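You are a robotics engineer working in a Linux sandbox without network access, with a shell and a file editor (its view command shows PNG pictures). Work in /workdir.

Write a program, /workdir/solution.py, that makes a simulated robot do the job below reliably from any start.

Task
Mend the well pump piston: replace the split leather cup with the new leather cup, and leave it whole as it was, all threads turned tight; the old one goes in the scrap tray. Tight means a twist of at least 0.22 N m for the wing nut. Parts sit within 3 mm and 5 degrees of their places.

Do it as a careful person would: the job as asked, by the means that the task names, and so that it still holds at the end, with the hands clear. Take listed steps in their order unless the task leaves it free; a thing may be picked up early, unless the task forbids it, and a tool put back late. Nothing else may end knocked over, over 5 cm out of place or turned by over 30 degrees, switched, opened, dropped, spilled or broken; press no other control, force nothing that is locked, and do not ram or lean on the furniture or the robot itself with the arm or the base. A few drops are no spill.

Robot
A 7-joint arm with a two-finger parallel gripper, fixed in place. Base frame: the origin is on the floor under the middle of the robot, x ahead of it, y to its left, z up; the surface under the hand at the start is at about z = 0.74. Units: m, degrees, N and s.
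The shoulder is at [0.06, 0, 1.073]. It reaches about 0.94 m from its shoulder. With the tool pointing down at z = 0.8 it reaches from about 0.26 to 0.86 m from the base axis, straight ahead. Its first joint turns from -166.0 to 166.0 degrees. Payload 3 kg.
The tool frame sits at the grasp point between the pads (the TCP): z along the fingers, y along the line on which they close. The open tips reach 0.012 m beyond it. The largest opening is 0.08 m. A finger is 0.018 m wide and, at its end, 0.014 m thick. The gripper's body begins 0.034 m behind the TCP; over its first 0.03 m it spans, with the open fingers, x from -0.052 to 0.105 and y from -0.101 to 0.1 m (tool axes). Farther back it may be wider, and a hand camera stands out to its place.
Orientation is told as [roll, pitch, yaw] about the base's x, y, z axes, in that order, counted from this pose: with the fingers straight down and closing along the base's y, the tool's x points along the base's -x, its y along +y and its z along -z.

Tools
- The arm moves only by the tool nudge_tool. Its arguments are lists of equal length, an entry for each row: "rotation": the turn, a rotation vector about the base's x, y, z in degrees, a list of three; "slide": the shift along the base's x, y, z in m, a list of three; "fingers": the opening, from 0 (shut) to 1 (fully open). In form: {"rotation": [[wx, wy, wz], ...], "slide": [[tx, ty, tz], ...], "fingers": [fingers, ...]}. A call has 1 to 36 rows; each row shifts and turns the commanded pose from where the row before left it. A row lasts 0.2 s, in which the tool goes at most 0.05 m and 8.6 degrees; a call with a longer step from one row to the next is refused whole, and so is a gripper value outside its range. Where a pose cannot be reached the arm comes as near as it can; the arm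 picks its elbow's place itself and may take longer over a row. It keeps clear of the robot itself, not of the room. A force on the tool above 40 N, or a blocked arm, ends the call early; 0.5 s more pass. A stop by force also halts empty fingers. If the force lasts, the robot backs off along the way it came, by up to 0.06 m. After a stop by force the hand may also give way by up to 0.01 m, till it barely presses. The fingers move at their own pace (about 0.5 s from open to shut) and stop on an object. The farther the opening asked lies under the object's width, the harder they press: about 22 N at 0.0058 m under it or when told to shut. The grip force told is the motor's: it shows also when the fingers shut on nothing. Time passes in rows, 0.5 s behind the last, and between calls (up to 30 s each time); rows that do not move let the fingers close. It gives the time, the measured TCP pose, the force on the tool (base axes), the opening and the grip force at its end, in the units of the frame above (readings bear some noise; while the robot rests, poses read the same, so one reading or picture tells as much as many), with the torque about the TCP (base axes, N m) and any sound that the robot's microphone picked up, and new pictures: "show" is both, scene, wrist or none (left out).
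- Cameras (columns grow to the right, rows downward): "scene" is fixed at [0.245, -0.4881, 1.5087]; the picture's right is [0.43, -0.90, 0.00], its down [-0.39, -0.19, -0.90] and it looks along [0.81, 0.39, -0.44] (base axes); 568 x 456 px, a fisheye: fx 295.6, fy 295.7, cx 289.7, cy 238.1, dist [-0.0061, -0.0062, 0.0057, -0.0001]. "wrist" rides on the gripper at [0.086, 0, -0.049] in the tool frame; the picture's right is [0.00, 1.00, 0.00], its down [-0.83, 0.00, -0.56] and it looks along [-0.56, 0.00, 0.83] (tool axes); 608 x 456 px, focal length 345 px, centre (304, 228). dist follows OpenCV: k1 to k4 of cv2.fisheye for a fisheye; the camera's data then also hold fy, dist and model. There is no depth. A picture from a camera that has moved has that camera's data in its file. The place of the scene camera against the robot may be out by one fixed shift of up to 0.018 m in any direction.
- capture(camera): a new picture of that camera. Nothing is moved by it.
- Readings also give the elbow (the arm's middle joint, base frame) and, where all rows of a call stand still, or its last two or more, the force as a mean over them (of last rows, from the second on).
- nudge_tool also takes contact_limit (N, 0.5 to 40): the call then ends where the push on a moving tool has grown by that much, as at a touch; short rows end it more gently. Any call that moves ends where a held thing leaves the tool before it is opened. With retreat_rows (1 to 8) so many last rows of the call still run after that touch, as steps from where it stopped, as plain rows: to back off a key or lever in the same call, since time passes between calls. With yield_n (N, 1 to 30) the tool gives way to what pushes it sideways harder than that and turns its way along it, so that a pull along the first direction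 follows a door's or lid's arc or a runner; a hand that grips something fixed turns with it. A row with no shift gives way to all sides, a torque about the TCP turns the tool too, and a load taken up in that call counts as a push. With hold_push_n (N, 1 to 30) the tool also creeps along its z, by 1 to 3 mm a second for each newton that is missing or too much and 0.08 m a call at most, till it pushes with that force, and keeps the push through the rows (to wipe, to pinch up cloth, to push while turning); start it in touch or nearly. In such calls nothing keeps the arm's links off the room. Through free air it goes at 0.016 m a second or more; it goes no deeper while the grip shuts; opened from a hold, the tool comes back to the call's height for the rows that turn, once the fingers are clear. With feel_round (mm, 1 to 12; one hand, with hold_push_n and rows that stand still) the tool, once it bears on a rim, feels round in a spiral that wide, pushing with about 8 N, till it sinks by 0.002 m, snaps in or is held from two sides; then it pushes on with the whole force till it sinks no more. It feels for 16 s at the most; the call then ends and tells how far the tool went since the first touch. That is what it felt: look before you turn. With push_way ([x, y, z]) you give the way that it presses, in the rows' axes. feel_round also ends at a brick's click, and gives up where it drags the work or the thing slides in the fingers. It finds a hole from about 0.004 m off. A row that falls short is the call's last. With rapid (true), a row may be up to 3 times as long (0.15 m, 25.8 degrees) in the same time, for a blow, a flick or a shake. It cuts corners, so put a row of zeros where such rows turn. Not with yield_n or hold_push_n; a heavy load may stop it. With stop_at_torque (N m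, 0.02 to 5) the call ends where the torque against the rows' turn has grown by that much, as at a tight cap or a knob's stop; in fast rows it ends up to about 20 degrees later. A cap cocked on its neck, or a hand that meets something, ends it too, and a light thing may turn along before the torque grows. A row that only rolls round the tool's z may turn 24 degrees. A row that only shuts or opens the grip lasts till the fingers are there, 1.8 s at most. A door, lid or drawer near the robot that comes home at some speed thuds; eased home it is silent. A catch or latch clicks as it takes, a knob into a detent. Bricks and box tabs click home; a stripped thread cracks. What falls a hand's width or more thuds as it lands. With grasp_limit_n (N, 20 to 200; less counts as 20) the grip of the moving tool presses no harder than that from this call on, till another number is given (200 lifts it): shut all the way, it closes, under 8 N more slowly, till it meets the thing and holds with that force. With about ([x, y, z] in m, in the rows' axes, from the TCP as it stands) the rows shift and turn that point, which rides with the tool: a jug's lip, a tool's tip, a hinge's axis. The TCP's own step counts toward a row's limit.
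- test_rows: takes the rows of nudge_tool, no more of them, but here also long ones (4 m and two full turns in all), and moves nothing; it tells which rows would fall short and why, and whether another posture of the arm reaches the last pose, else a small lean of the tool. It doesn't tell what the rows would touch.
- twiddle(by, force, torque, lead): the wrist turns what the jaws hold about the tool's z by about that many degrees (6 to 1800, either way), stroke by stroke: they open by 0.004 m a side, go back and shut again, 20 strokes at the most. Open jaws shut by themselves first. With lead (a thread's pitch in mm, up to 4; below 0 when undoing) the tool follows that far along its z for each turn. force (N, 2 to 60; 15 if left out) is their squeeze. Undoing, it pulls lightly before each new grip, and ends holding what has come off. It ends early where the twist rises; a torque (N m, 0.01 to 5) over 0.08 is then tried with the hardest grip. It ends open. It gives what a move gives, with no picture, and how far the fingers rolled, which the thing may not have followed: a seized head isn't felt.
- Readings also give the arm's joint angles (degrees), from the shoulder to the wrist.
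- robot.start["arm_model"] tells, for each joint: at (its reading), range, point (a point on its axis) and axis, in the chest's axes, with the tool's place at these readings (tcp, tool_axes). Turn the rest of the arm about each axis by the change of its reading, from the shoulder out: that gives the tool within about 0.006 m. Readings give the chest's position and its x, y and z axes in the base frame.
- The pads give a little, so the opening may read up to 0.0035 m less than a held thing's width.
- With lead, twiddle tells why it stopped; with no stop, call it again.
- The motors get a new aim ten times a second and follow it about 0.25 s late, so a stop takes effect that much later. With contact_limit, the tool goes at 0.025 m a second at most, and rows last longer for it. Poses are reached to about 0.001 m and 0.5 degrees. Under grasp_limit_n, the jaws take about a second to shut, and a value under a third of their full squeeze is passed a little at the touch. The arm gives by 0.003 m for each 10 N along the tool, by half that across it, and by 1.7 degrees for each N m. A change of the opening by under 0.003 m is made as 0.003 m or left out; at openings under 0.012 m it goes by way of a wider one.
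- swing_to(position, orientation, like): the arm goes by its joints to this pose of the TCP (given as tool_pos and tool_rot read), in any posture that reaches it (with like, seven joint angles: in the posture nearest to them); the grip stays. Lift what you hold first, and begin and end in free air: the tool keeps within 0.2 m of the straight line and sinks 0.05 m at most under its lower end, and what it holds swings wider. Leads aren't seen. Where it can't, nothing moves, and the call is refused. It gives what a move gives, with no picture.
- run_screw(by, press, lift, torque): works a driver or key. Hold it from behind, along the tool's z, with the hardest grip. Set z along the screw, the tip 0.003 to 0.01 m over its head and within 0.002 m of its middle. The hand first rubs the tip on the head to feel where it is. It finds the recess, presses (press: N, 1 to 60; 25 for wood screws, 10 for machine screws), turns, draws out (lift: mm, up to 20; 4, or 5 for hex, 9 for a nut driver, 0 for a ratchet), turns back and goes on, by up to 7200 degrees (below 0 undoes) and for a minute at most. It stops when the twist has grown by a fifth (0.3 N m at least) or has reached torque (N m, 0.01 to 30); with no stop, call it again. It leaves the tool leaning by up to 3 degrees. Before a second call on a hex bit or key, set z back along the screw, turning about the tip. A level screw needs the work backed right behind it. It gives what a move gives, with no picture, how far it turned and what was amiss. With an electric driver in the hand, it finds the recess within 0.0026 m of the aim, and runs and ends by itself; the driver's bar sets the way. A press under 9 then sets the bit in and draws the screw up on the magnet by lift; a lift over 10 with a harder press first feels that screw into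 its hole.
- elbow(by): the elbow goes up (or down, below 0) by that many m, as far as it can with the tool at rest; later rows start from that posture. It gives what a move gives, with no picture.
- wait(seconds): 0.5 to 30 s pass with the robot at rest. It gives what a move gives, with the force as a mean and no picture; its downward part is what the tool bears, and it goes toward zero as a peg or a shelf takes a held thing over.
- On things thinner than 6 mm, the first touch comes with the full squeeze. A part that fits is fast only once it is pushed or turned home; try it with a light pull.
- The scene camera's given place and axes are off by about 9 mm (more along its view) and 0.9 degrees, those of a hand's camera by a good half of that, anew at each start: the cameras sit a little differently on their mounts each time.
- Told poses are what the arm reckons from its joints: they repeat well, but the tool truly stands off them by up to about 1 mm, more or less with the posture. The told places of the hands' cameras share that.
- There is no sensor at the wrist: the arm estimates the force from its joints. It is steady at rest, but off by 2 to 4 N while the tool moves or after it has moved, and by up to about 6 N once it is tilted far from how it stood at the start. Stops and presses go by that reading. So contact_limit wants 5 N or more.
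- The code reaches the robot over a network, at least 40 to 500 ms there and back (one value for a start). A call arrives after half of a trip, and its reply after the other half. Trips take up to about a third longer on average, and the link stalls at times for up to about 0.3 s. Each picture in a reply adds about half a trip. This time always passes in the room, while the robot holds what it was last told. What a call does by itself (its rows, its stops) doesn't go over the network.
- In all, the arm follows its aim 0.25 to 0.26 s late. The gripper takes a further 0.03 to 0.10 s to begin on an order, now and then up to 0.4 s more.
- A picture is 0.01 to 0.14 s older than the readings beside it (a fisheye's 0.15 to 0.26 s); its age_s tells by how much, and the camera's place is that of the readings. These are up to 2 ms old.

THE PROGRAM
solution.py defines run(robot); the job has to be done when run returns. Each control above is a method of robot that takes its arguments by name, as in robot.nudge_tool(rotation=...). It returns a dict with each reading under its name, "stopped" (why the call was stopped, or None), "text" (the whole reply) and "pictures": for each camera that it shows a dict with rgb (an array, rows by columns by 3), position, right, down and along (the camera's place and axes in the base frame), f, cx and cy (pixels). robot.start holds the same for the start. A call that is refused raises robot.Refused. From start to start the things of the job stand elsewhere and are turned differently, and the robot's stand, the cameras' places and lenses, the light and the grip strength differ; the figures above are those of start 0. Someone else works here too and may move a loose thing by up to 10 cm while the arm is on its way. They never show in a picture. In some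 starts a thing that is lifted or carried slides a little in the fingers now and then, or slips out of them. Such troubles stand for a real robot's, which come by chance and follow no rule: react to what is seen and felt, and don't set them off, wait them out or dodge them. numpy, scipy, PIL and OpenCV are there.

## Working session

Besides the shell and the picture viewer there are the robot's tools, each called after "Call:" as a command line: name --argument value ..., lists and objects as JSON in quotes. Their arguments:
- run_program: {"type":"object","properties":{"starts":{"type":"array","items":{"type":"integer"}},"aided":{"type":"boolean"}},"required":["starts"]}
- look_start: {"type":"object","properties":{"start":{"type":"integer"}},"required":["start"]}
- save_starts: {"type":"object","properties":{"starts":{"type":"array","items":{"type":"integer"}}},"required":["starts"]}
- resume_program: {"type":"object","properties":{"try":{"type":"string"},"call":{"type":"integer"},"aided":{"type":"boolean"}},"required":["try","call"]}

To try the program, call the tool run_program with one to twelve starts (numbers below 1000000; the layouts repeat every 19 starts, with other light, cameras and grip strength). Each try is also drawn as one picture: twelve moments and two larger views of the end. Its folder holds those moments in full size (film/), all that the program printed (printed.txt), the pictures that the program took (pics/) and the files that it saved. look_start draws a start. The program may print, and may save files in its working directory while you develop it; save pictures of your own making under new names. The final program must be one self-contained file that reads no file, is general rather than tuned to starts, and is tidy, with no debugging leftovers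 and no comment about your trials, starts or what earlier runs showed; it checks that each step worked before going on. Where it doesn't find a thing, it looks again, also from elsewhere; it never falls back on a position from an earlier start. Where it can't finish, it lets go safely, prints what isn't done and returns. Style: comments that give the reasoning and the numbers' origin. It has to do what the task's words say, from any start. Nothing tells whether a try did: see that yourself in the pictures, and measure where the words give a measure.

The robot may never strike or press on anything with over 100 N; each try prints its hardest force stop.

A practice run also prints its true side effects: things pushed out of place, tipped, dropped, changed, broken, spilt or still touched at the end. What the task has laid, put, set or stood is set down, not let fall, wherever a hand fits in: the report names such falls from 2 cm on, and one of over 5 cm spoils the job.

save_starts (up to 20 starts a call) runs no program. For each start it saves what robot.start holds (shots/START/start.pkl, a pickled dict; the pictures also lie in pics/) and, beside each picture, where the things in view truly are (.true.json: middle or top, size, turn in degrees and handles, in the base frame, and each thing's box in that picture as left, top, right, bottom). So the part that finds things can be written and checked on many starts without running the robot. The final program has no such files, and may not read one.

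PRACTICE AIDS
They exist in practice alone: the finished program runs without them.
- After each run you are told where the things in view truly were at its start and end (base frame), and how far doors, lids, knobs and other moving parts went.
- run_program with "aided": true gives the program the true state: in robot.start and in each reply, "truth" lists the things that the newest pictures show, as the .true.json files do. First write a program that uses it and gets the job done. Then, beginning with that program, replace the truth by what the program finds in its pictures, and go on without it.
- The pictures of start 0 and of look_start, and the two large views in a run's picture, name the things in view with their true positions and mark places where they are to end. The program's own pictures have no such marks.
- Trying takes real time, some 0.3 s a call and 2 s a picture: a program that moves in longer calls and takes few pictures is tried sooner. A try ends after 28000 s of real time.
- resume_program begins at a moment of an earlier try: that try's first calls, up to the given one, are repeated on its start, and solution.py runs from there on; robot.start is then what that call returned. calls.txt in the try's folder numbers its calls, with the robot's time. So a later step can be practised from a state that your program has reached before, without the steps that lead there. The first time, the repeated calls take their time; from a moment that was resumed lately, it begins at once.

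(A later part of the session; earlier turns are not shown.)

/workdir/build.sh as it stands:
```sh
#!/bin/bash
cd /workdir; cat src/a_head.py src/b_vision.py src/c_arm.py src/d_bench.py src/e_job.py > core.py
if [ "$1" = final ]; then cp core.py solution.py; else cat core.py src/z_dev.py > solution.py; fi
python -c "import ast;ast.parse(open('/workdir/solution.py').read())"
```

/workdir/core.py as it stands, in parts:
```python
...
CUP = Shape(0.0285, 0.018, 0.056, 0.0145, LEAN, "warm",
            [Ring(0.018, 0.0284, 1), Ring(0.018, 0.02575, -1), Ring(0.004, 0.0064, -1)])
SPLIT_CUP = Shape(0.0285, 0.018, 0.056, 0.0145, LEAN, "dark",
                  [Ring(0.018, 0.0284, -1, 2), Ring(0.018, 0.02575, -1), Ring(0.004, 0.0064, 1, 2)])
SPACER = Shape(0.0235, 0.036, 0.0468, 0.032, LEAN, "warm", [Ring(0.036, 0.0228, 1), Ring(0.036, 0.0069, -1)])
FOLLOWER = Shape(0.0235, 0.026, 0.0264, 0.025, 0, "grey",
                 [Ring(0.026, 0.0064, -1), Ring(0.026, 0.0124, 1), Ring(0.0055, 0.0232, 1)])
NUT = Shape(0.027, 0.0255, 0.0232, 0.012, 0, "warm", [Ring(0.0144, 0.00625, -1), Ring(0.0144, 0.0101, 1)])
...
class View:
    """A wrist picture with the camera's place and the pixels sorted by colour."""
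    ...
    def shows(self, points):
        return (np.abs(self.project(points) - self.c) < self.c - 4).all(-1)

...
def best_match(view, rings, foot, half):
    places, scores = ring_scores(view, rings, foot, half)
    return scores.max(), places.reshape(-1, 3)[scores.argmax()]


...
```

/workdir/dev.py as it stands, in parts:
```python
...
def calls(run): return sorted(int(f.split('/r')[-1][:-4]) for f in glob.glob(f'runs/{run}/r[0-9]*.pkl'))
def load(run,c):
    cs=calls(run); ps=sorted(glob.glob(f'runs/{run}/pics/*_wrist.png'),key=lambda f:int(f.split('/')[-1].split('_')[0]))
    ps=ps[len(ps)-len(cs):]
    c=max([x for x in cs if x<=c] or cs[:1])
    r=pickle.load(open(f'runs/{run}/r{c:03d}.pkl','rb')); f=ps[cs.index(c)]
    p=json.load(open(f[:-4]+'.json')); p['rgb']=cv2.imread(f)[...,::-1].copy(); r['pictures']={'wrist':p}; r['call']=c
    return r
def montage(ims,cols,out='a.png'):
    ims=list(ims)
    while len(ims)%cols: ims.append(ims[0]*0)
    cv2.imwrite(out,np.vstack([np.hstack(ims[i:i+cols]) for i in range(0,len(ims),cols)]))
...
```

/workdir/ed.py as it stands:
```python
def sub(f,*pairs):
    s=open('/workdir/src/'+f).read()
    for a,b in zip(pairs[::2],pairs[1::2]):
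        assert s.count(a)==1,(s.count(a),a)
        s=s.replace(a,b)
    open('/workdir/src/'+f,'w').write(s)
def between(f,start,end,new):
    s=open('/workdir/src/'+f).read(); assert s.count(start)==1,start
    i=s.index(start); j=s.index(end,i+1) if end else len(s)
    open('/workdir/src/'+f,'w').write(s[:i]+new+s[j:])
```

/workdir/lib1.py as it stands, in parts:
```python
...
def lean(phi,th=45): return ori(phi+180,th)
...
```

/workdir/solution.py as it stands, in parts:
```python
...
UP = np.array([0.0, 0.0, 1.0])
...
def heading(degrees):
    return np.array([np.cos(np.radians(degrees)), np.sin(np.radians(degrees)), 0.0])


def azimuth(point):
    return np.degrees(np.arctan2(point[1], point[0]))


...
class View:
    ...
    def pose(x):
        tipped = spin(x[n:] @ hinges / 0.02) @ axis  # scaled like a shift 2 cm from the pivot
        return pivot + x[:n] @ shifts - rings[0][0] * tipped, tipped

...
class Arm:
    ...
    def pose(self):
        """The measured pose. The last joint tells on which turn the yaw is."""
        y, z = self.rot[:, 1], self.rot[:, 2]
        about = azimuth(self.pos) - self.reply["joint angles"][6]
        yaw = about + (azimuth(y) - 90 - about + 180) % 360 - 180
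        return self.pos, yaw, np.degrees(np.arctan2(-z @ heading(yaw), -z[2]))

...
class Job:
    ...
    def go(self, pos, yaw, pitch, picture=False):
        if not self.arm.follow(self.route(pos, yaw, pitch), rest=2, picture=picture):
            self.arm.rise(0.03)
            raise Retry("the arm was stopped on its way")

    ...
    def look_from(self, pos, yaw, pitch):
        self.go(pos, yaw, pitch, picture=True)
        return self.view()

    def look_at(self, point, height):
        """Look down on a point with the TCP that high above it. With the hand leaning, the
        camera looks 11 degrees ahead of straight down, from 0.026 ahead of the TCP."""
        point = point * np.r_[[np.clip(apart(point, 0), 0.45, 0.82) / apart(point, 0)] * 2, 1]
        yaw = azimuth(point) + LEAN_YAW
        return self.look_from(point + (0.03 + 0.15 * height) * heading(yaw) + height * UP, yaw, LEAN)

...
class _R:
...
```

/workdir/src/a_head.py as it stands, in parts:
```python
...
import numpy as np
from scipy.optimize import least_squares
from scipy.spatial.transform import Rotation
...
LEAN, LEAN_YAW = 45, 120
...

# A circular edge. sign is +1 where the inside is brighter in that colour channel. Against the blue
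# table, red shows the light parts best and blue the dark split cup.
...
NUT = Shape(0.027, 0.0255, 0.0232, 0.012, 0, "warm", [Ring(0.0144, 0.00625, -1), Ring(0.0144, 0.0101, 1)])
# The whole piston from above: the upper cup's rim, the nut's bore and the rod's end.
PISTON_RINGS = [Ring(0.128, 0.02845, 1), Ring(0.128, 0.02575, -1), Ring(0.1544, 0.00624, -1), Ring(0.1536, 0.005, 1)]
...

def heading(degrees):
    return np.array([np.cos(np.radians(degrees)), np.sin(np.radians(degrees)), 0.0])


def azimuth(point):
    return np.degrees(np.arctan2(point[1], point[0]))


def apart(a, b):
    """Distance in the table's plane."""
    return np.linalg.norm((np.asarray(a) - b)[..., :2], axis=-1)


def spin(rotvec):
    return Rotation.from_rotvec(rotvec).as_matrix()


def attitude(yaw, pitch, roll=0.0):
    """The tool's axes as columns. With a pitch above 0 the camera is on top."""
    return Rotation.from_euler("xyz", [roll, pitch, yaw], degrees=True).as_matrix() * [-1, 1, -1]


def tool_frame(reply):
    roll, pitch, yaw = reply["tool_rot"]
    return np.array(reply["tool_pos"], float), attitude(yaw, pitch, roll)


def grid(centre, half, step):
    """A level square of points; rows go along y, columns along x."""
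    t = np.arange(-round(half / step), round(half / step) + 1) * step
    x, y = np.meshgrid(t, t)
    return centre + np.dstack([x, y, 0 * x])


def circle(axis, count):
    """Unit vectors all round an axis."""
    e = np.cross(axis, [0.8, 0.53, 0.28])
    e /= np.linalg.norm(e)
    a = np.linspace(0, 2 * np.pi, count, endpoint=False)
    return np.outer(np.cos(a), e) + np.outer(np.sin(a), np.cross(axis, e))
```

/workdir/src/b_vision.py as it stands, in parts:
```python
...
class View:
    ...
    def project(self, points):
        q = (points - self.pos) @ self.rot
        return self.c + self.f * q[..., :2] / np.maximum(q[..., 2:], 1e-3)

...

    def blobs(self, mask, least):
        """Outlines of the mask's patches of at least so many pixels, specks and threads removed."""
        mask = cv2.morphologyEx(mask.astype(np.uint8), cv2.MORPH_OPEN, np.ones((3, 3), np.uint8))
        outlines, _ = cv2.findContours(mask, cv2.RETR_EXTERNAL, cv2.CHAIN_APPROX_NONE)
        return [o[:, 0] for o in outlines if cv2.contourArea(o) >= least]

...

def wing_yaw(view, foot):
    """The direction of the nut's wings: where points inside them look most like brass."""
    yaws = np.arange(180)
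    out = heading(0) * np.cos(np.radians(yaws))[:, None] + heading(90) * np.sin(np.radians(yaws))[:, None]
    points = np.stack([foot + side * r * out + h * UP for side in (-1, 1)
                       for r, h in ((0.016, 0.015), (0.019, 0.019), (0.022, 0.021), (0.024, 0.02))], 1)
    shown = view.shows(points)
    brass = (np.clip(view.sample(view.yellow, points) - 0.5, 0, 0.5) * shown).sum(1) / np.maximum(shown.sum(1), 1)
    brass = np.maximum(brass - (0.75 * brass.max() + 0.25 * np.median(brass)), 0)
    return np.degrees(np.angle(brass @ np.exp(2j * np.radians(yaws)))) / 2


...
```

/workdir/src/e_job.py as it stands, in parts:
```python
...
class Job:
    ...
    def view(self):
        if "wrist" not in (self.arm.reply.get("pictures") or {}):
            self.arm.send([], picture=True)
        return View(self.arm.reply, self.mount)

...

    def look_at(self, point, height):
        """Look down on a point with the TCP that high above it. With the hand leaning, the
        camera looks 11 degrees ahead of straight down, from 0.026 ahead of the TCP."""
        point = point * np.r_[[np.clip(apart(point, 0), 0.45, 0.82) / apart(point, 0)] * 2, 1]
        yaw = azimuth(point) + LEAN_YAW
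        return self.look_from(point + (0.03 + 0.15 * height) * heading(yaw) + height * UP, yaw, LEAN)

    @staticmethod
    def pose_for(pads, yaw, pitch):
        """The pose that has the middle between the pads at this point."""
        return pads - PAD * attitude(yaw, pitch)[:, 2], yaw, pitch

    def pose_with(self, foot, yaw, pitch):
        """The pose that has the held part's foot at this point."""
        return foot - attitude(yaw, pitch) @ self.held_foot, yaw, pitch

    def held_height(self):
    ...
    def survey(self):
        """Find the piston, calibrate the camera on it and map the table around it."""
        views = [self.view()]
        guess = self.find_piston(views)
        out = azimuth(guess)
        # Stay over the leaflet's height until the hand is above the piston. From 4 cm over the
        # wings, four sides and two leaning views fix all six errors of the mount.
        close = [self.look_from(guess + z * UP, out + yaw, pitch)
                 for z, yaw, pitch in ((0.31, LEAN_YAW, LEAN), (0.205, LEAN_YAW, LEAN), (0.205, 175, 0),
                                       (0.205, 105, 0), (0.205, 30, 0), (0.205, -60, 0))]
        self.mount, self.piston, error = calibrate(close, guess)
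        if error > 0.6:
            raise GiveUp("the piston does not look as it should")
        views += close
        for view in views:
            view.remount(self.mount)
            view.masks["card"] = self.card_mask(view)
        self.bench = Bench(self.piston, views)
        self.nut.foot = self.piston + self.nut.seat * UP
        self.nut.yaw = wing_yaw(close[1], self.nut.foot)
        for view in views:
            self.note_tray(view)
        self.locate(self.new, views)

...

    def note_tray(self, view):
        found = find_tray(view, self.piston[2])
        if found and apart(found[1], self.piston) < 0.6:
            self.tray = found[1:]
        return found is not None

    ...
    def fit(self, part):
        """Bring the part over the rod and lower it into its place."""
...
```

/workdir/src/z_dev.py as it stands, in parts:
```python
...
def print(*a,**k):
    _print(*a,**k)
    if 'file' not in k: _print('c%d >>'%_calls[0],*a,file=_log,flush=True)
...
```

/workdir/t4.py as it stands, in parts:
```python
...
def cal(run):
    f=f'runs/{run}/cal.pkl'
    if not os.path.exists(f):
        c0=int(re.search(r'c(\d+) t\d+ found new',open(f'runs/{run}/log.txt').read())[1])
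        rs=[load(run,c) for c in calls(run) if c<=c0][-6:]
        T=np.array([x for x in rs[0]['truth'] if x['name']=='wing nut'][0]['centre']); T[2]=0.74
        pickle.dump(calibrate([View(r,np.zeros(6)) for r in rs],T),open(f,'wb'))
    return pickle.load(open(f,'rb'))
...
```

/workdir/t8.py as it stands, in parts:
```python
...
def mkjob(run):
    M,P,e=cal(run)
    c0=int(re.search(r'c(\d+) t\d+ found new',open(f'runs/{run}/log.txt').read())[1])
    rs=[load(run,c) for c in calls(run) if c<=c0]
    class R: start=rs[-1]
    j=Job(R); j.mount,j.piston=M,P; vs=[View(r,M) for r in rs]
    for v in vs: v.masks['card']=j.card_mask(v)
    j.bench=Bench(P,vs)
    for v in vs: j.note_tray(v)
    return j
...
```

View /workdir/a.png

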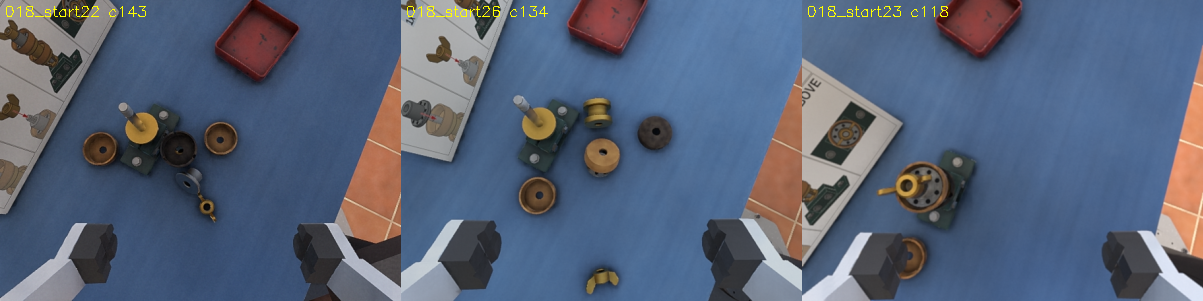

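```bash
cd /workdir && cat > src/x_look.py <<'EOF'

def run(robot):
    job=Job(_R(robot)); job.piston=np.array([0.576,0.548,0.74])
    for p,yaw,pitch in (([0.334,0.529,0.74],0,0),([0.582,0.459,0.74],0,45),([0.525,0.375,0.74],0,45),([0.525,0.375,0.74],-120,0)):
        p=np.array(p); y=azimuth(p)+120+yaw
        job.go(job.arm.pos*[1,1,0]+0.98*UP,*job.arm.pose[1:])
        q=p+(0.04 if pitch else -0.03)*heading(y)
        job.go(q*[1,1,0]+0.98*UP,y,pitch); job.look_from(q+(0.07 if p[0]<0.58 else 0.12)*UP,y,pitch)
EOF
./build.sh; cat src/x_look.py >> solution.py; tail -2 runs/018_start26/calls.txt
```

```text
133 405.6 s nudge_tool
134 409.4 s nudge_tool
```

Call:
resume_program --try "018_start26" --call 134 --aided true

```text
start 26: the program ran to its end; ended at 452 s after 12 calls; force stops 0; side effects: none; picture: runs/019_start26/film.png
truly, at the start (base frame, m): leather cup middle [0.483, 0.59, 0.749], turned 100.0 degrees; brass spacer middle [0.576, 0.548, 0.832], turned -45.0 degrees; leather cup middle [0.576, 0.548, 0.859], turned -45.0 degrees; piston follower middle [0.576, 0.548, 0.867], turned -45.0 degrees; wing nut middle [0.576, 0.548, 0.893], turned -45.0 degrees; split leather cup middle [0.576, 0.548, 0.819], turned -45.0 degrees; scrap tray top [0.766, 0.382, 0.744], turned -43.0 degrees
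truly, at the end (base frame, m): leather cup middle [0.483, 0.59, 0.749], turned 100.0 degrees; brass spacer middle [0.582, 0.459, 0.763], turned -103.0 degrees; leather cup middle [0.514, 0.472, 0.76], turned -13.0 degrees; piston follower middle [0.504, 0.479, 0.753], turned -81.0 degrees; wing nut middle [0.334, 0.529, 0.752], turned -98.0 degrees; split leather cup middle [0.525, 0.375, 0.749], turned -36.0 degrees; scrap tray top [0.766, 0.382, 0.744], turned -43.0 degrees; scrap tray middle [0.766, 0.382, 0.752], turned -43.0 degrees; leaflet middle [0.81, 0.69, 0.873], turned -32.0 degrees
```

```bash
cd /workdir && python dev.py 2 1 019_start26:3,6,9,12; python -c "
from dev import *
for x in load('019_start26',12)['truth']+load('019_start26',3)['truth']+load('018_start22',143)['truth']: print({k:v for k,v in x.items() if k not in ('box',)})" | cut -c1-260
```

```text
{'name': 'leather cup', 'centre': [0.483, 0.59, 0.749], 'size': [0.057, 0.056, 0.018], 'yaw': 100.0, 'tilt': 0, 'foot_top_z': [0.74, 0.758]}
{'name': 'brass spacer', 'centre': [0.582, 0.459, 0.763], 'size': [0.047, 0.047, 0.036], 'yaw': -103.0, 'tilt': 90, 'foot_top_z': [0.734, 0.792]}
{'name': 'leather cup', 'centre': [0.514, 0.472, 0.76], 'size': [0.057, 0.056, 0.018], 'yaw': -13.0, 'tilt': 155, 'foot_top_z': [0.737, 0.783]}
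{'name': 'piston follower', 'centre': [0.504, 0.479, 0.753], 'size': [0.047, 0.047, 0.026], 'yaw': -81.0, 'tilt': 0, 'foot_top_z': [0.74, 0.766]}
{'name': 'wing nut', 'centre': [0.334, 0.529, 0.752], 'size': [0.053, 0.024, 0.026], 'yaw': -98.0, 'tilt': 90, 'foot_top_z': [0.731, 0.773]}
{'name': 'split leather cup', 'centre': [0.525, 0.375, 0.749], 'size': [0.057, 0.056, 0.018], 'yaw': -36.0, 'tilt': 180, 'foot_top_z': [0.74, 0.758]}
{'name': 'scrap tray', 'top': [0.766, 0.382, 0.744], 'size': [0.124, 0.104], 'yaw': -43.0}
{'name': 'scrap tray', 'centre': [0.766, 0.382, 0.752], 'size': [0.13, 0.11, 0.025], 'yaw': -43.0, 'tilt': 0, 'foot_top_z': [0.74, 0.765]}
{'name': 'leaflet', 'centre': [0.81, 0.69, 0.873], 'size': [0.42, 0.193, 0.265], 'yaw': -32.0, 'tilt': 0, 'foot_top_z': [0.74, 1.005]}
{'name': 'leather cup', 'centre': [0.483, 0.59, 0.749], 'size': [0.057, 0.056, 0.018], 'yaw': 100.0, 'tilt': 0, 'foot_top_z': [0.74, 0.758]}
{'name': 'brass spacer', 'centre': [0.582, 0.459, 0.763], 'size': [0.047, 0.047, 0.036], 'yaw': -103.0, 'tilt': 90, 'foot_top_z': [0.734, 0.792]}
{'name': 'leather cup', 'centre': [0.514, 0.472, 0.76], 'size': [0.057, 0.056, 0.018], 'yaw': -13.0, 'tilt': 155, 'foot_top_z': [0.737, 0.783]}
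{'name': 'piston follower', 'centre': [0.504, 0.479, 0.753], 'size': [0.047, 0.047, 0.026], 'yaw': -81.0, 'tilt': 0, 'foot_top_z': [0.74, 0.766]}
{'name': 'wing nut', 'centre': [0.334, 0.529, 0.752], 'size': [0.053, 0.024, 0.026], 'yaw': -98.0, 'tilt': 90, 'foot_top_z': [0.731, 0.773]}
{'name': 'split leather cup', 'centre': [0.525, 0.375, 0.749], 'size': [0.057, 0.056, 0.018], 'yaw': -36.0, 'tilt': 180, 'foot_top_z': [0.74, 0.758]}
{'name': 'scrap tray', 'top': [0.766, 0.382, 0.744], 'size': [0.124, 0.104], 'yaw': -43.0}
{'name': 'scrap tray', 'centre': [0.766, 0.382, 0.752], 'size': [0.13, 0.11, 0.025], 'yaw': -43.0, 'tilt': 0, 'foot_top_z': [0.74, 0.765]}
{'name': 'leather cup', 'centre': [0.476, 0.528, 0.749], 'size': [0.057, 0.056, 0.018], 'yaw': -122.0, 'tilt': 0, 'foot_top_z': [0.74, 0.758]}
{'name': 'brass spacer', 'centre': [0.431, 0.397, 0.758], 'size': [0.047, 0.047, 0.036], 'yaw': -46.0, 'tilt': 0, 'foot_top_z': [0.74, 0.776]}
{'name': 'leather cup', 'centre': [0.431, 0.326, 0.749], 'size': [0.057, 0.056, 0.018], 'yaw': -35.0, 'tilt': 0, 'foot_top_z': [0.74, 0.758]}
{'name': 'piston follower', 'centre': [0.38, 0.394, 0.757], 'size': [0.047, 0.047, 0.026], 'yaw': -112.0, 'tilt': 117, 'foot_top_z': [0.722, 0.793]}
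{'name': 'wing nut', 'centre': [0.329, 0.384, 0.753], 'size': [0.053, 0.024, 0.026], 'yaw': -166.0, 'tilt': 0, 'foot_top_z': [0.74, 0.766]}
{'name': 'split leather cup', 'centre': [0.427, 0.399, 0.785], 'size': [0.057, 0.056, 0.018], 'yaw': -45.0, 'tilt': 0, 'foot_top_z': [0.776, 0.794]}
{'name': 'scrap tray', 'top': [0.592, 0.201, 0.744], 'size': [0.124, 0.104], 'yaw': -54.0}
{'name': 'scrap tray', 'centre': [0.592, 0.201, 0.752], 'size': [0.13, 0.11, 0.025], 'yaw': -54.0, 'tilt': 0, 'foot_top_z': [0.74, 0.765]}
{'name': 'leaflet', 'centre': [0.64, 0.643, 0.873], 'size': [0.42, 0.193, 0.265], 'yaw': -40.0, 'tilt': 0, 'foot_top_z': [0.74, 1.005]}
```

View /workdir/a.png

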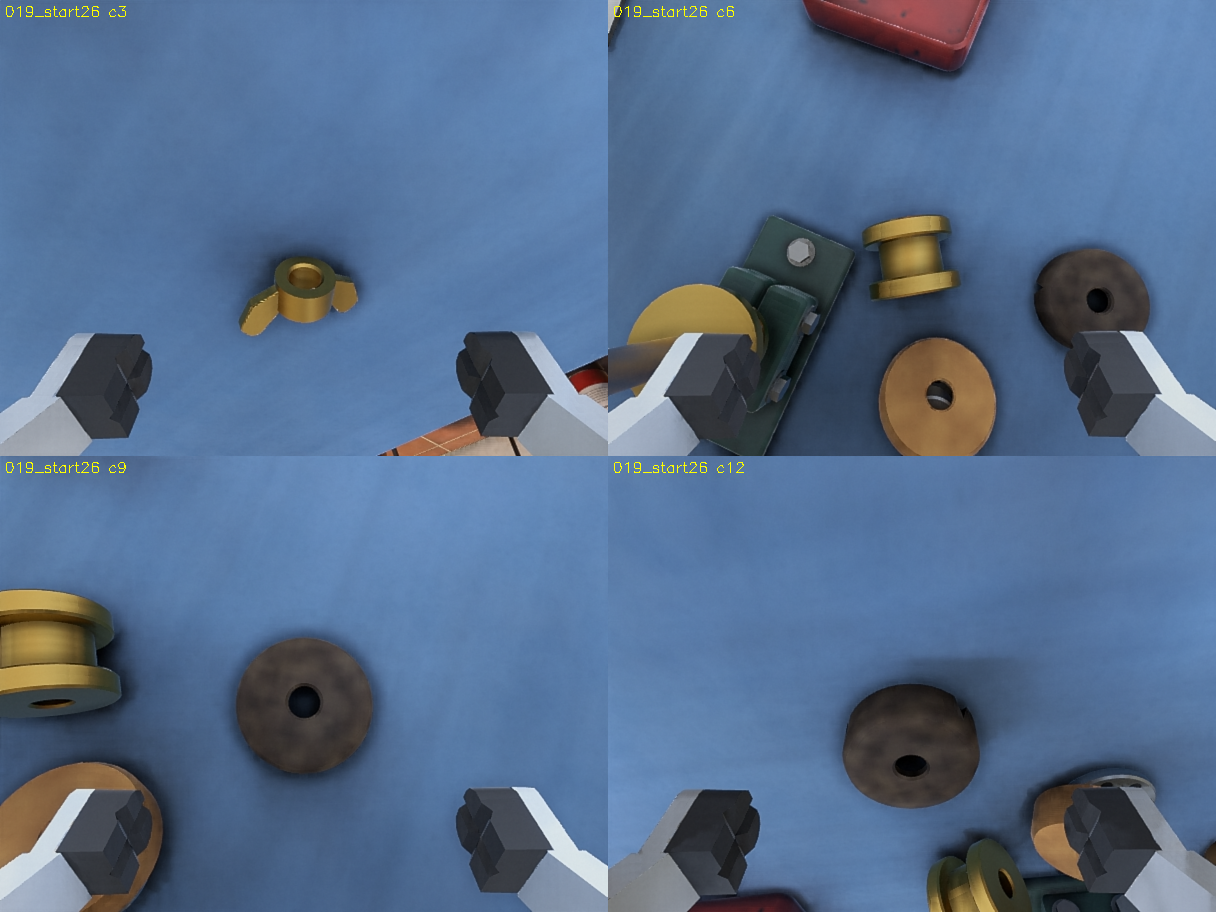

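```bash
cd /workdir && cat runs/01[678]_*/log.txt | grep -E " (found|spot) " | sed -E 's/^c[0-9]+ t[0-9]+ (found|spot) ([a-z ]+) ([0-9.]+).*/\1_\2,\3/' | sort -t, -k1,1 -k2n | awk -F, '{a[$1]=a[$1]" "substr($2,1,4); n[$1]++} END{for(k in a) print k,n[k],substr(a[k],1,60)}' | sort; cat > t12.py <<'EOF'
from t4 import *
M,P,e=cal('018_start26')
for run,c in (('018_start26',134),('019_start26',3),('019_start26',6),('019_start26',9),('019_start26',12),('018_start22',143)):
    r=load(run,c); v=View(r,cal('018'+run[3:])[0]); s=''
    for x in r['truth']:
        sh={'leather cup':CUP,'split leather cup':SPLIT_CUP,'brass spacer':SPACER,'piston follower':FOLLOWER,'wing nut':NUT}.get(x['name'])
        p=np.array(x['centre']); 
        if sh and v.shows(p): p[2]=0.74; s+=' | %s %d: %.2f'%(x['name'],x['tilt'],best_match(v,sh.rings,p,0.02)[0])
    print(c,s)
EOF
python t12.py
```

```text
found_follower 12  0 0.21 0.23 0.23 0.23 0.28 0.29 0.31 0.80 0.81 0.84 0.84
found_new cup 33  0.77 0.77 0.77 0.77 0.77 0.78 0.79 0.79 0.79 0.79 0.80 0.80
found_spacer 2  0.87 0.89
found_wing nut 3  0.86 0.87 0.87
spot_follower 26  0 0.68 0.70 0.71 0.71 0.72 0.72 0.72 0.73 0.73 0.73 0.73 0.
spot_new cup 28  0 0 0.78 0.80 0.80 0.80 0.81 0.82 0.82 0.82 0.82 0.82 0.83 
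spot_spacer 25  0 0.76 0.77 0.77 0.78 0.80 0.80 0.80 0.81 0.81 0.81 0.82 0.
spot_upper cup 22  0.82 0.82 0.82 0.82 0.83 0.83 0.83 0.83 0.84 0.84 0.84 0.84
spot_wing nut 34  0 0 0.60 0.67 0.67 0.67 0.70 0.70 0.71 0.71 0.72 0.73 0.74 Traceback (most recent call last):
  File "/workdir/t12.py", line 7, in <module>
    p=np.array(x['centre']);
               ~^^^^^^^^^^
KeyError: 'centre'
```

```bash
cd /workdir && sed -i "s/p=np.array(x\['centre'\]); /p=np.array(x.get('centre',[0,0,0.]))/" t12.py && python t12.py
```

```text
134  | leather cup 0: 0.77 | brass spacer 90: 0.38 | leather cup 155: 0.27 | piston follower 0: 0.39 | wing nut 90: 0.22 | split leather cup 180: 0.39
3  | wing nut 90: 0.23
6  | brass spacer 90: 0.25 | leather cup 155: 0.30 | piston follower 0: 0.36 | split leather cup 180: 0.23
9  | brass spacer 90: 0.20 | leather cup 155: 0.14 | piston follower 0: 0.19 | split leather cup 180: 0.25
12  | brass spacer 90: 0.08 | leather cup 155: 0.17 | piston follower 0: 0.21 | split leather cup 180: 0.28
143  | leather cup 0: 0.74 | brass spacer 0: 0.29 | leather cup 0: 0.75 | piston follower 117: 0.31 | wing nut 0: 0.84 | split leather cup 0: 0.42
```

```bash
cd /workdir && cat > t13.py <<'EOF'
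from dev import *
import re
for run,name in (('017_start6','leather cup'),('016_start3','leather cup'),('016_start4','brass spacer'),('015_start11','brass spacer'),('017_start10','wing nut')):
    out=[];last=None
    for c in calls(run):
        r=pickle.load(open(f'runs/{run}/r{c:03d}.pkl','rb'))
        xs=sorted([tuple(x['centre'][:2]) for x in r['truth'] if x['name']==name and x['centre'][2]<0.76])
        for x in xs:
            for o in out:
                if np.hypot(o[0][0]-x[0],o[0][1]-x[1])<0.005: o[2]=c; break
            else: out.append([x,c,c])
    print(run,name,out,[l[:50] for l in open(f'runs/{run}/log.txt') if 'not where' in l])
EOF
python t13.py
```

```text
017_start6 leather cup [[(0.507, 0.52), 2, 157], [(0.546, 0.166), 138, 195], [(0.578, 0.497), 159, 169]] ['c159 >> fit the new cup: it is not where it was; t']
016_start3 leather cup [[(0.476, 0.528), 1, 157], [(0.35, 0.624), 130, 233], [(0.444, 0.603), 159, 169]] ['c159 >> fit the new cup: it is not where it was; t']
016_start4 brass spacer [[(0.604, 0.16), 146, 170], [(0.607, 0.241), 172, 183]] ['c172 >> fit the spacer: it is not where it was; tr']
015_start11 brass spacer [[(0.35, 0.394), 180, 187]] ['c180 >> fit the spacer: it is not where it was; tr']
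017_start10 wing nut [[(0.516, 0.247), 112, 233], [(0.578, 0.321), 240, 245]] ['c244 >> fit the wing nut: it is not where it was; ']
```

```bash
cd /workdir && cp -r src src_v17 && cat > e4.py <<'EOF'
from ed import *
# ---- shapes
between('a_head.py','# A circular edge. sign','# The whole piston from above','''
def heading(degrees):
    return np.array([np.cos(np.radians(degrees)), np.sin(np.radians(degrees)), 0.0])


def turned(*sections):
    """A round body as convex pieces of eight corners. A section is given by the radius of its
    bore, its outer radii below and above, and its heights below and above."""
    return np.array([[r * heading(a) + h * UP for a in (start, start + 22.5)
                      for r, h in ((bore, low), (r_low, low), (bore, high), (r_high, high))]
                     for bore, r_low, r_high, low, high in sections for start in np.arange(0, 360, 22.5)])


# A circular edge. sign is +1 where the inside is brighter in that colour channel. Against the blue
# table, red shows the light parts best and blue the dark split cup.
Ring = namedtuple("Ring", "height radius sign channel", defaults=[0])
# radius, height: outline. width: where it is gripped. grip: the pads' height over its foot.
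# pitch: the hand's lean. belt: the height at which it is widest.
Shape = namedtuple("Shape", "radius height width grip pitch belt colour rings solid")
CUP = Shape(0.0285, 0.018, 0.056, 0.0145, LEAN, 0.011, "warm",
            [Ring(0.018, 0.0284, 1), Ring(0.018, 0.02575, -1), Ring(0.004, 0.0064, -1)],
            turned((0.0064, 0.0268, 0.0272, 0, 0.004), (0.025, 0.0272, 0.0285, 0.004, 0.018)))
SPLIT_CUP = CUP._replace(colour="dark",
                         rings=[Ring(0.018, 0.0284, -1, 2), Ring(0.018, 0.02575, -1), Ring(0.004, 0.0064, 1, 2)])
SPACER = Shape(0.0235, 0.036, 0.0468, 0.032, LEAN, 0.032, "warm",
               [Ring(0.036, 0.0228, 1), Ring(0.036, 0.0069, -1)],
               turned((0.0069, 0.0235, 0.0235, 0, 0.007), (0.0069, 0.016, 0.016, 0.007, 0.029),
                      (0.0069, 0.0235, 0.0235, 0.029, 0.036)))
FOLLOWER = Shape(0.0235, 0.026, 0.0264, 0.025, 0, 0.003, "grey",
                 [Ring(0.026, 0.0064, -1), Ring(0.026, 0.0124, 1), Ring(0.0055, 0.0232, 1)],
                 turned((0.0064, 0.0235, 0.0235, 0, 0.0055), (0.0064, 0.0132, 0.0132, 0.0055, 0.026)))
WING = 0.0044  # thickness; the wings lie along the nut's x
WINGS = [[(side * x, y, z) for y in (-WING / 2, WING / 2) for x, z in outline] for side in (-1, 1)
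         for outline in (((0.011, 0.001), (0.018, 0.004), (0.0265, 0.017), (0.011, 0.013)),
                         ((0.011, 0.013), (0.0265, 0.017), (0.0255, 0.024), (0.02, 0.0255)))]
NUT = Shape(0.027, 0.0255, 0.0232, 0.012, 0, 0.019, "warm",
            [Ring(0.0144, 0.00625, -1), Ring(0.0144, 0.0101, 1)],
            np.vstack([turned((0.00625, 0.0116, 0.0116, 0, 0.0144)), WINGS]))
''')
s=open('/workdir/src/a_head.py').read()
d='''def heading(degrees):
    return np.array([np.cos(np.radians(degrees)), np.sin(np.radians(degrees)), 0.0])


'''
i=s.rindex(d); s=s[:i]+s[i+len(d):]; open('/workdir/src/a_head.py','w').write(s)
sub('a_head.py','''def tool_frame(reply):''','''def lying(yaw, tilt):
    """A part's axes as columns. Its tilt is about its x."""
    return Rotation.from_euler("ZX", [yaw, tilt], degrees=True).as_matrix()


def tool_frame(reply):''','import least_squares','import least_squares, minimize')

sub('b_vision.py','''    def blobs(self, mask, least):''','''    def cover(self, pieces):
        """The pixels that convex pieces, given by their corners, take up."""
        mask = np.zeros(self.yellow.shape, np.uint8)
        for corners in np.rint(8 * self.project(np.asarray(pieces))).astype(np.int32):
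            cv2.fillConvexPoly(mask, cv2.convexHull(corners), 1, shift=3)
        return mask > 0

    def fingers(self):
        corners = [[(x, s * (self.gap / 2 + y), z) for x in (-0.015, 0.015)
                    for y, z in ((-0.006, 0.018), (0.022, 0.018), (-0.006, -0.03), (0.036, -0.03))] for s in (-1, 1)]
        return self.cover(self.tool_pos + np.array(corners) @ self.tool_rot.T)

    def card(self):
        """The leaflet's pixels: large white patches, with the drawings filled in."""
        white = (self.masks["white"] & ~self.fingers()).astype(np.uint8)
        card = np.zeros_like(white)
        for outline in self.blobs(cv2.morphologyEx(white, cv2.MORPH_CLOSE, np.ones((5, 5), np.uint8)), 2500):
            cv2.fillPoly(card, [cv2.convexHull(outline)], 1)
        return card > 0

    def evidence(self, colour, posts):
        """1 for pixels of that colour, -1 for table, 0 for the rest and for known (foot, radius, height) posts."""
        known = self.cover([[foot + radius * spoke + h * UP for spoke in circle(UP, 12) for h in (0, height)]
                            for foot, radius, height in posts])
        return np.where(known | self.fingers(), 0, np.where(self.masks[colour], 1, -1 * self.masks["table"]))

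    def blobs(self, mask, least):''',
'''def wing_yaw(view, foot):''','''def fit_fallen(views, evidences, shape, near):
    """Match the outline of a part that lies any way up near a point of the table.

    Returns the share of its outline that has its colour, its foot, its yaw and its tilt."""
    def place(x):
        shift, lift, yaw, tilt = np.r_[x[:2], 0] / 1000, abs(x[2]) / 1000, 5 * x[3], 5 * x[4]
        solid = shape.solid @ lying(yaw, tilt).T
        foot = near + shift - solid.mean((0, 1)) * [1, 1, 0] + (lift - solid[..., 2].min()) * UP
        return foot + solid, foot, yaw, tilt

    def misfit(x):
        return -sum(evidence[view.cover(place(x)[0])].sum() for view, evidence in zip(views, evidences))

    # Unknowns in steps of 1 mm and 5 degrees. Each tilt's best yaw is a start for the fine search.
    starts = [min((np.array([0, 0, 0, yaw, tilt]) / 5 for yaw in range(0, 360, 20)), key=misfit)
              for tilt in range(0, 181, 30)]
    starts += [np.array([0, 0, 0, x[3] + 36, 36 - x[4]]) for x in starts]  # the same outline, end for end
    fits = [minimize(misfit, x, method="Nelder-Mead",
                     options=dict(initial_simplex=x + np.vstack([np.zeros(5), 3 * np.eye(5)]), maxfev=150))
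            for x in starts]
    best = min(fits, key=lambda fit: fit.fun)
    solid, *pose = place(best.x)
    return (-best.fun / max(sum(view.cover(solid).sum() for view in views), 1), *pose)


def wing_yaw(view, foot):''')
between('e_job.py','''    @staticmethod
    def card_mask''','''    def note_tray''','')
sub('e_job.py','self.card_mask(view)','view.card()')
EOF
python e4.py; ./build.sh; sed -i 's/j.card_mask(v)/v.card()/' t8.py; cat > t14.py <<'EOF'
from t4 import *
import time
M,P,e=cal('018_start26'); ims=[]
def test(rs,name,sh,idx=0):
    vs=[View(r,M) for r in rs]; T=[x for x in rs[0]['truth'] if x['name']==name and x['tilt']>20][0]; c=np.array(T['centre']); near=np.array([c[0]+0.003,c[1]-0.002,0.74])
    ev=[v.evidence(sh.colour,[(P,0.034,0.1535)]) for v in vs]; t=time.time()
    q,foot,yaw,tilt=fit_fallen(vs,ev,sh,near); R=lying(yaw,tilt)
    print(name,'q %.2f'%q,((foot+R[:,2]*sh.height/2-c)*1000).round(1),'yaw %.0f tilt %.0f'%(yaw,tilt),T['yaw'],T['tilt'],'%.1fs'%(time.time()-t))
    for v,r,e_ in zip(vs,rs,ev):
        im=r['pictures']['wrist']['rgb'][...,::-1].copy(); u=v.project(c).astype(int); m=v.cover(foot+sh.solid@R.T)
        g=np.dstack([((e_+1)*100).astype(np.uint8)]*3)
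        for x in (im,g):
            x=cv2.resize(cv2.getRectSubPix(x,(150,150),tuple(map(float,u))),(200,200)); mm=cv2.resize(cv2.getRectSubPix(m.astype(np.uint8)*255,(150,150),tuple(map(float,u))),(200,200))>127
            cv2.drawContours(x,cv2.findContours(mm.astype(np.uint8),cv2.RETR_LIST,1)[0],-1,(0,255,0),1); ims.append(x)
L=lambda *cs:[load('019_start26',c) if c<100 else load('018_start26',c) for c in cs]
test(L(3,134),'wing nut',NUT); test(L(6,134),'brass spacer',SPACER); test(L(9,12),'split leather cup',SPLIT_CUP); test(L(6,134),'leather cup',CUP)
M,P,e=cal('018_start22'); test([load('018_start22',143)],'piston follower',FOLLOWER)
montage(ims,6)
EOF
python t14.py
```

```text
wing nut q 0.66 [-0.6  0.5  0.5] yaw 279 tilt 86 -98.0 90 1.0s
brass spacer q 0.76 [0.7 0.1 1.8] yaw 258 tilt 94 -103.0 90 1.4s
split leather cup q 0.95 [-0.2 -0.2  1. ] yaw 263 tilt 178 -36.0 180 1.2s
leather cup q 0.97 [-0.3  0.3  0.2] yaw 231 tilt 155 -13.0 155 1.2s
piston follower q 0.93 [44.4 -2.9 42.5] yaw 206 tilt 202 -112.0 117 0.6s
```

View /workdir/a.png

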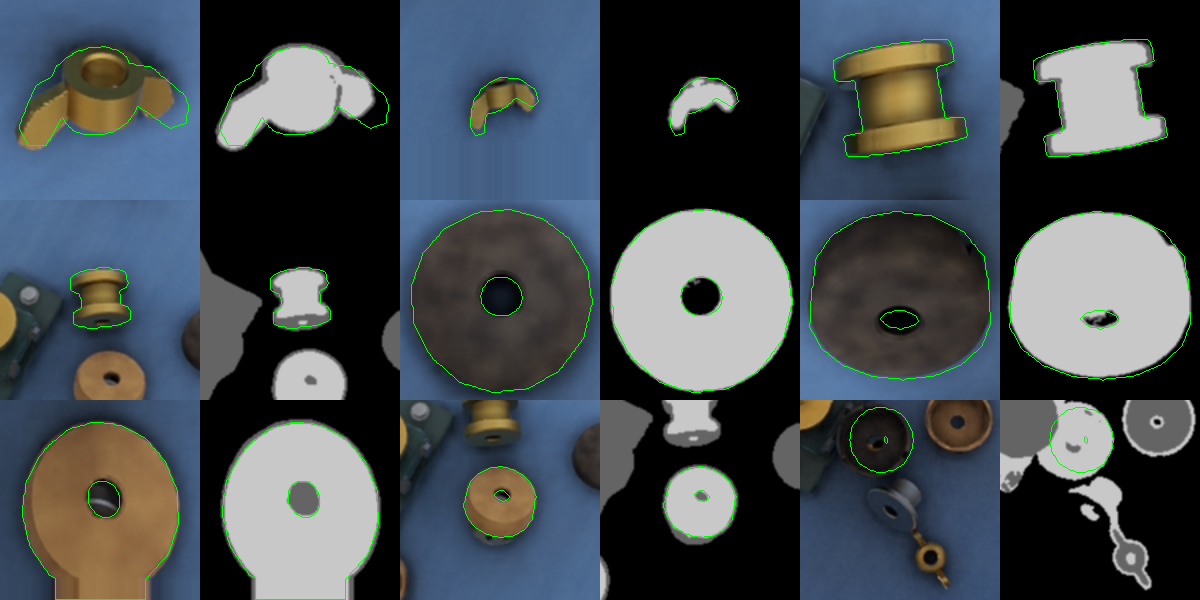

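```bash
cd /workdir && cat > src/x_look.py <<'EOF'

def run(robot):
    job=Job(_R(robot)); job.piston=np.array([0.47,0.442,0.74]); p=np.array([0.38,0.394,0.74])
    for a in (60,180,300): job.look_at(p+0.07*heading(azimuth(p)+a),0.2)
EOF
./build.sh; cat src/x_look.py >> solution.py
```

```text
(no output)
```

Call:
resume_program --try "018_start22" --call 143 --aided true

```text
start 22: the program ran to its end; ended at 398 s after 3 calls; force stops 0; side effects: piston worn was dropped, not set down; piston follower was dropped, not set down; piston nut was dropped, not set down; piston spacer was dropped, not set down; picture: runs/020_start22/film.png
truly, at the start (base frame, m): leather cup middle [0.476, 0.528, 0.749], turned -122.0 degrees; brass spacer middle [0.47, 0.442, 0.832], turned -45.0 degrees; leather cup middle [0.47, 0.442, 0.859], turned -45.0 degrees; piston follower middle [0.47, 0.442, 0.867], turned -45.0 degrees; wing nut middle [0.47, 0.442, 0.893], turned -45.0 degrees; split leather cup middle [0.47, 0.442, 0.819], turned -45.0 degrees; scrap tray top [0.592, 0.201, 0.744], turned -54.0 degrees
truly, at the end (base frame, m): leather cup middle [0.476, 0.528, 0.749], turned -122.0 degrees; brass spacer middle [0.431, 0.397, 0.758], turned -46.0 degrees; leather cup middle [0.431, 0.326, 0.749], turned -35.0 degrees; piston follower middle [0.38, 0.394, 0.757], turned -112.0 degrees; wing nut middle [0.329, 0.384, 0.753], turned -166.0 degrees; split leather cup middle [0.427, 0.399, 0.785], turned -45.0 degrees; scrap tray top [0.592, 0.201, 0.744], turned -54.0 degrees; scrap tray middle [0.592, 0.201, 0.752], turned -54.0 degrees; leaflet middle [0.64, 0.643, 0.873], turned -40.0 degrees
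```

```bash
cd /workdir && cat > t15.py <<'EOF'
from t4 import *
M,P,e=cal('018_start22'); ims=[]; c=np.array([0.38,0.394,0.757])
for run,k in [('020_start22',k) for k in calls('020_start22')]+[('018_start22',143)]:
    r=load(run,k); v=View(r,M); rgb=r['pictures']['wrist']['rgb'].astype(np.float32); u=tuple(map(float,v.project(c)))
    R,G,B=cv2.split(np.log(cv2.GaussianBlur(rgb,(0,0),1.0)+6)); w=R-B; t=G-(R+B)/2; blue=w<np.percentile(w,5)+0.15; w-=np.median(w[blue]); t-=np.median(t[blue]); l=G-np.median(G[blue])
    for x in (rgb[...,::-1].astype(np.uint8),np.clip(128+w*400,0,255),np.clip(128+t*1500,0,255),np.clip(128+l*150,0,255)):
        if x.ndim==2: x=cv2.applyColorMap(x.astype(np.uint8),cv2.COLORMAP_JET)
        ims.append(cv2.resize(cv2.getRectSubPix(np.ascontiguousarray(x),(100,100),u),(150,150)))
montage(ims,8)
EOF
python t15.py
```

```text
(no output)
```

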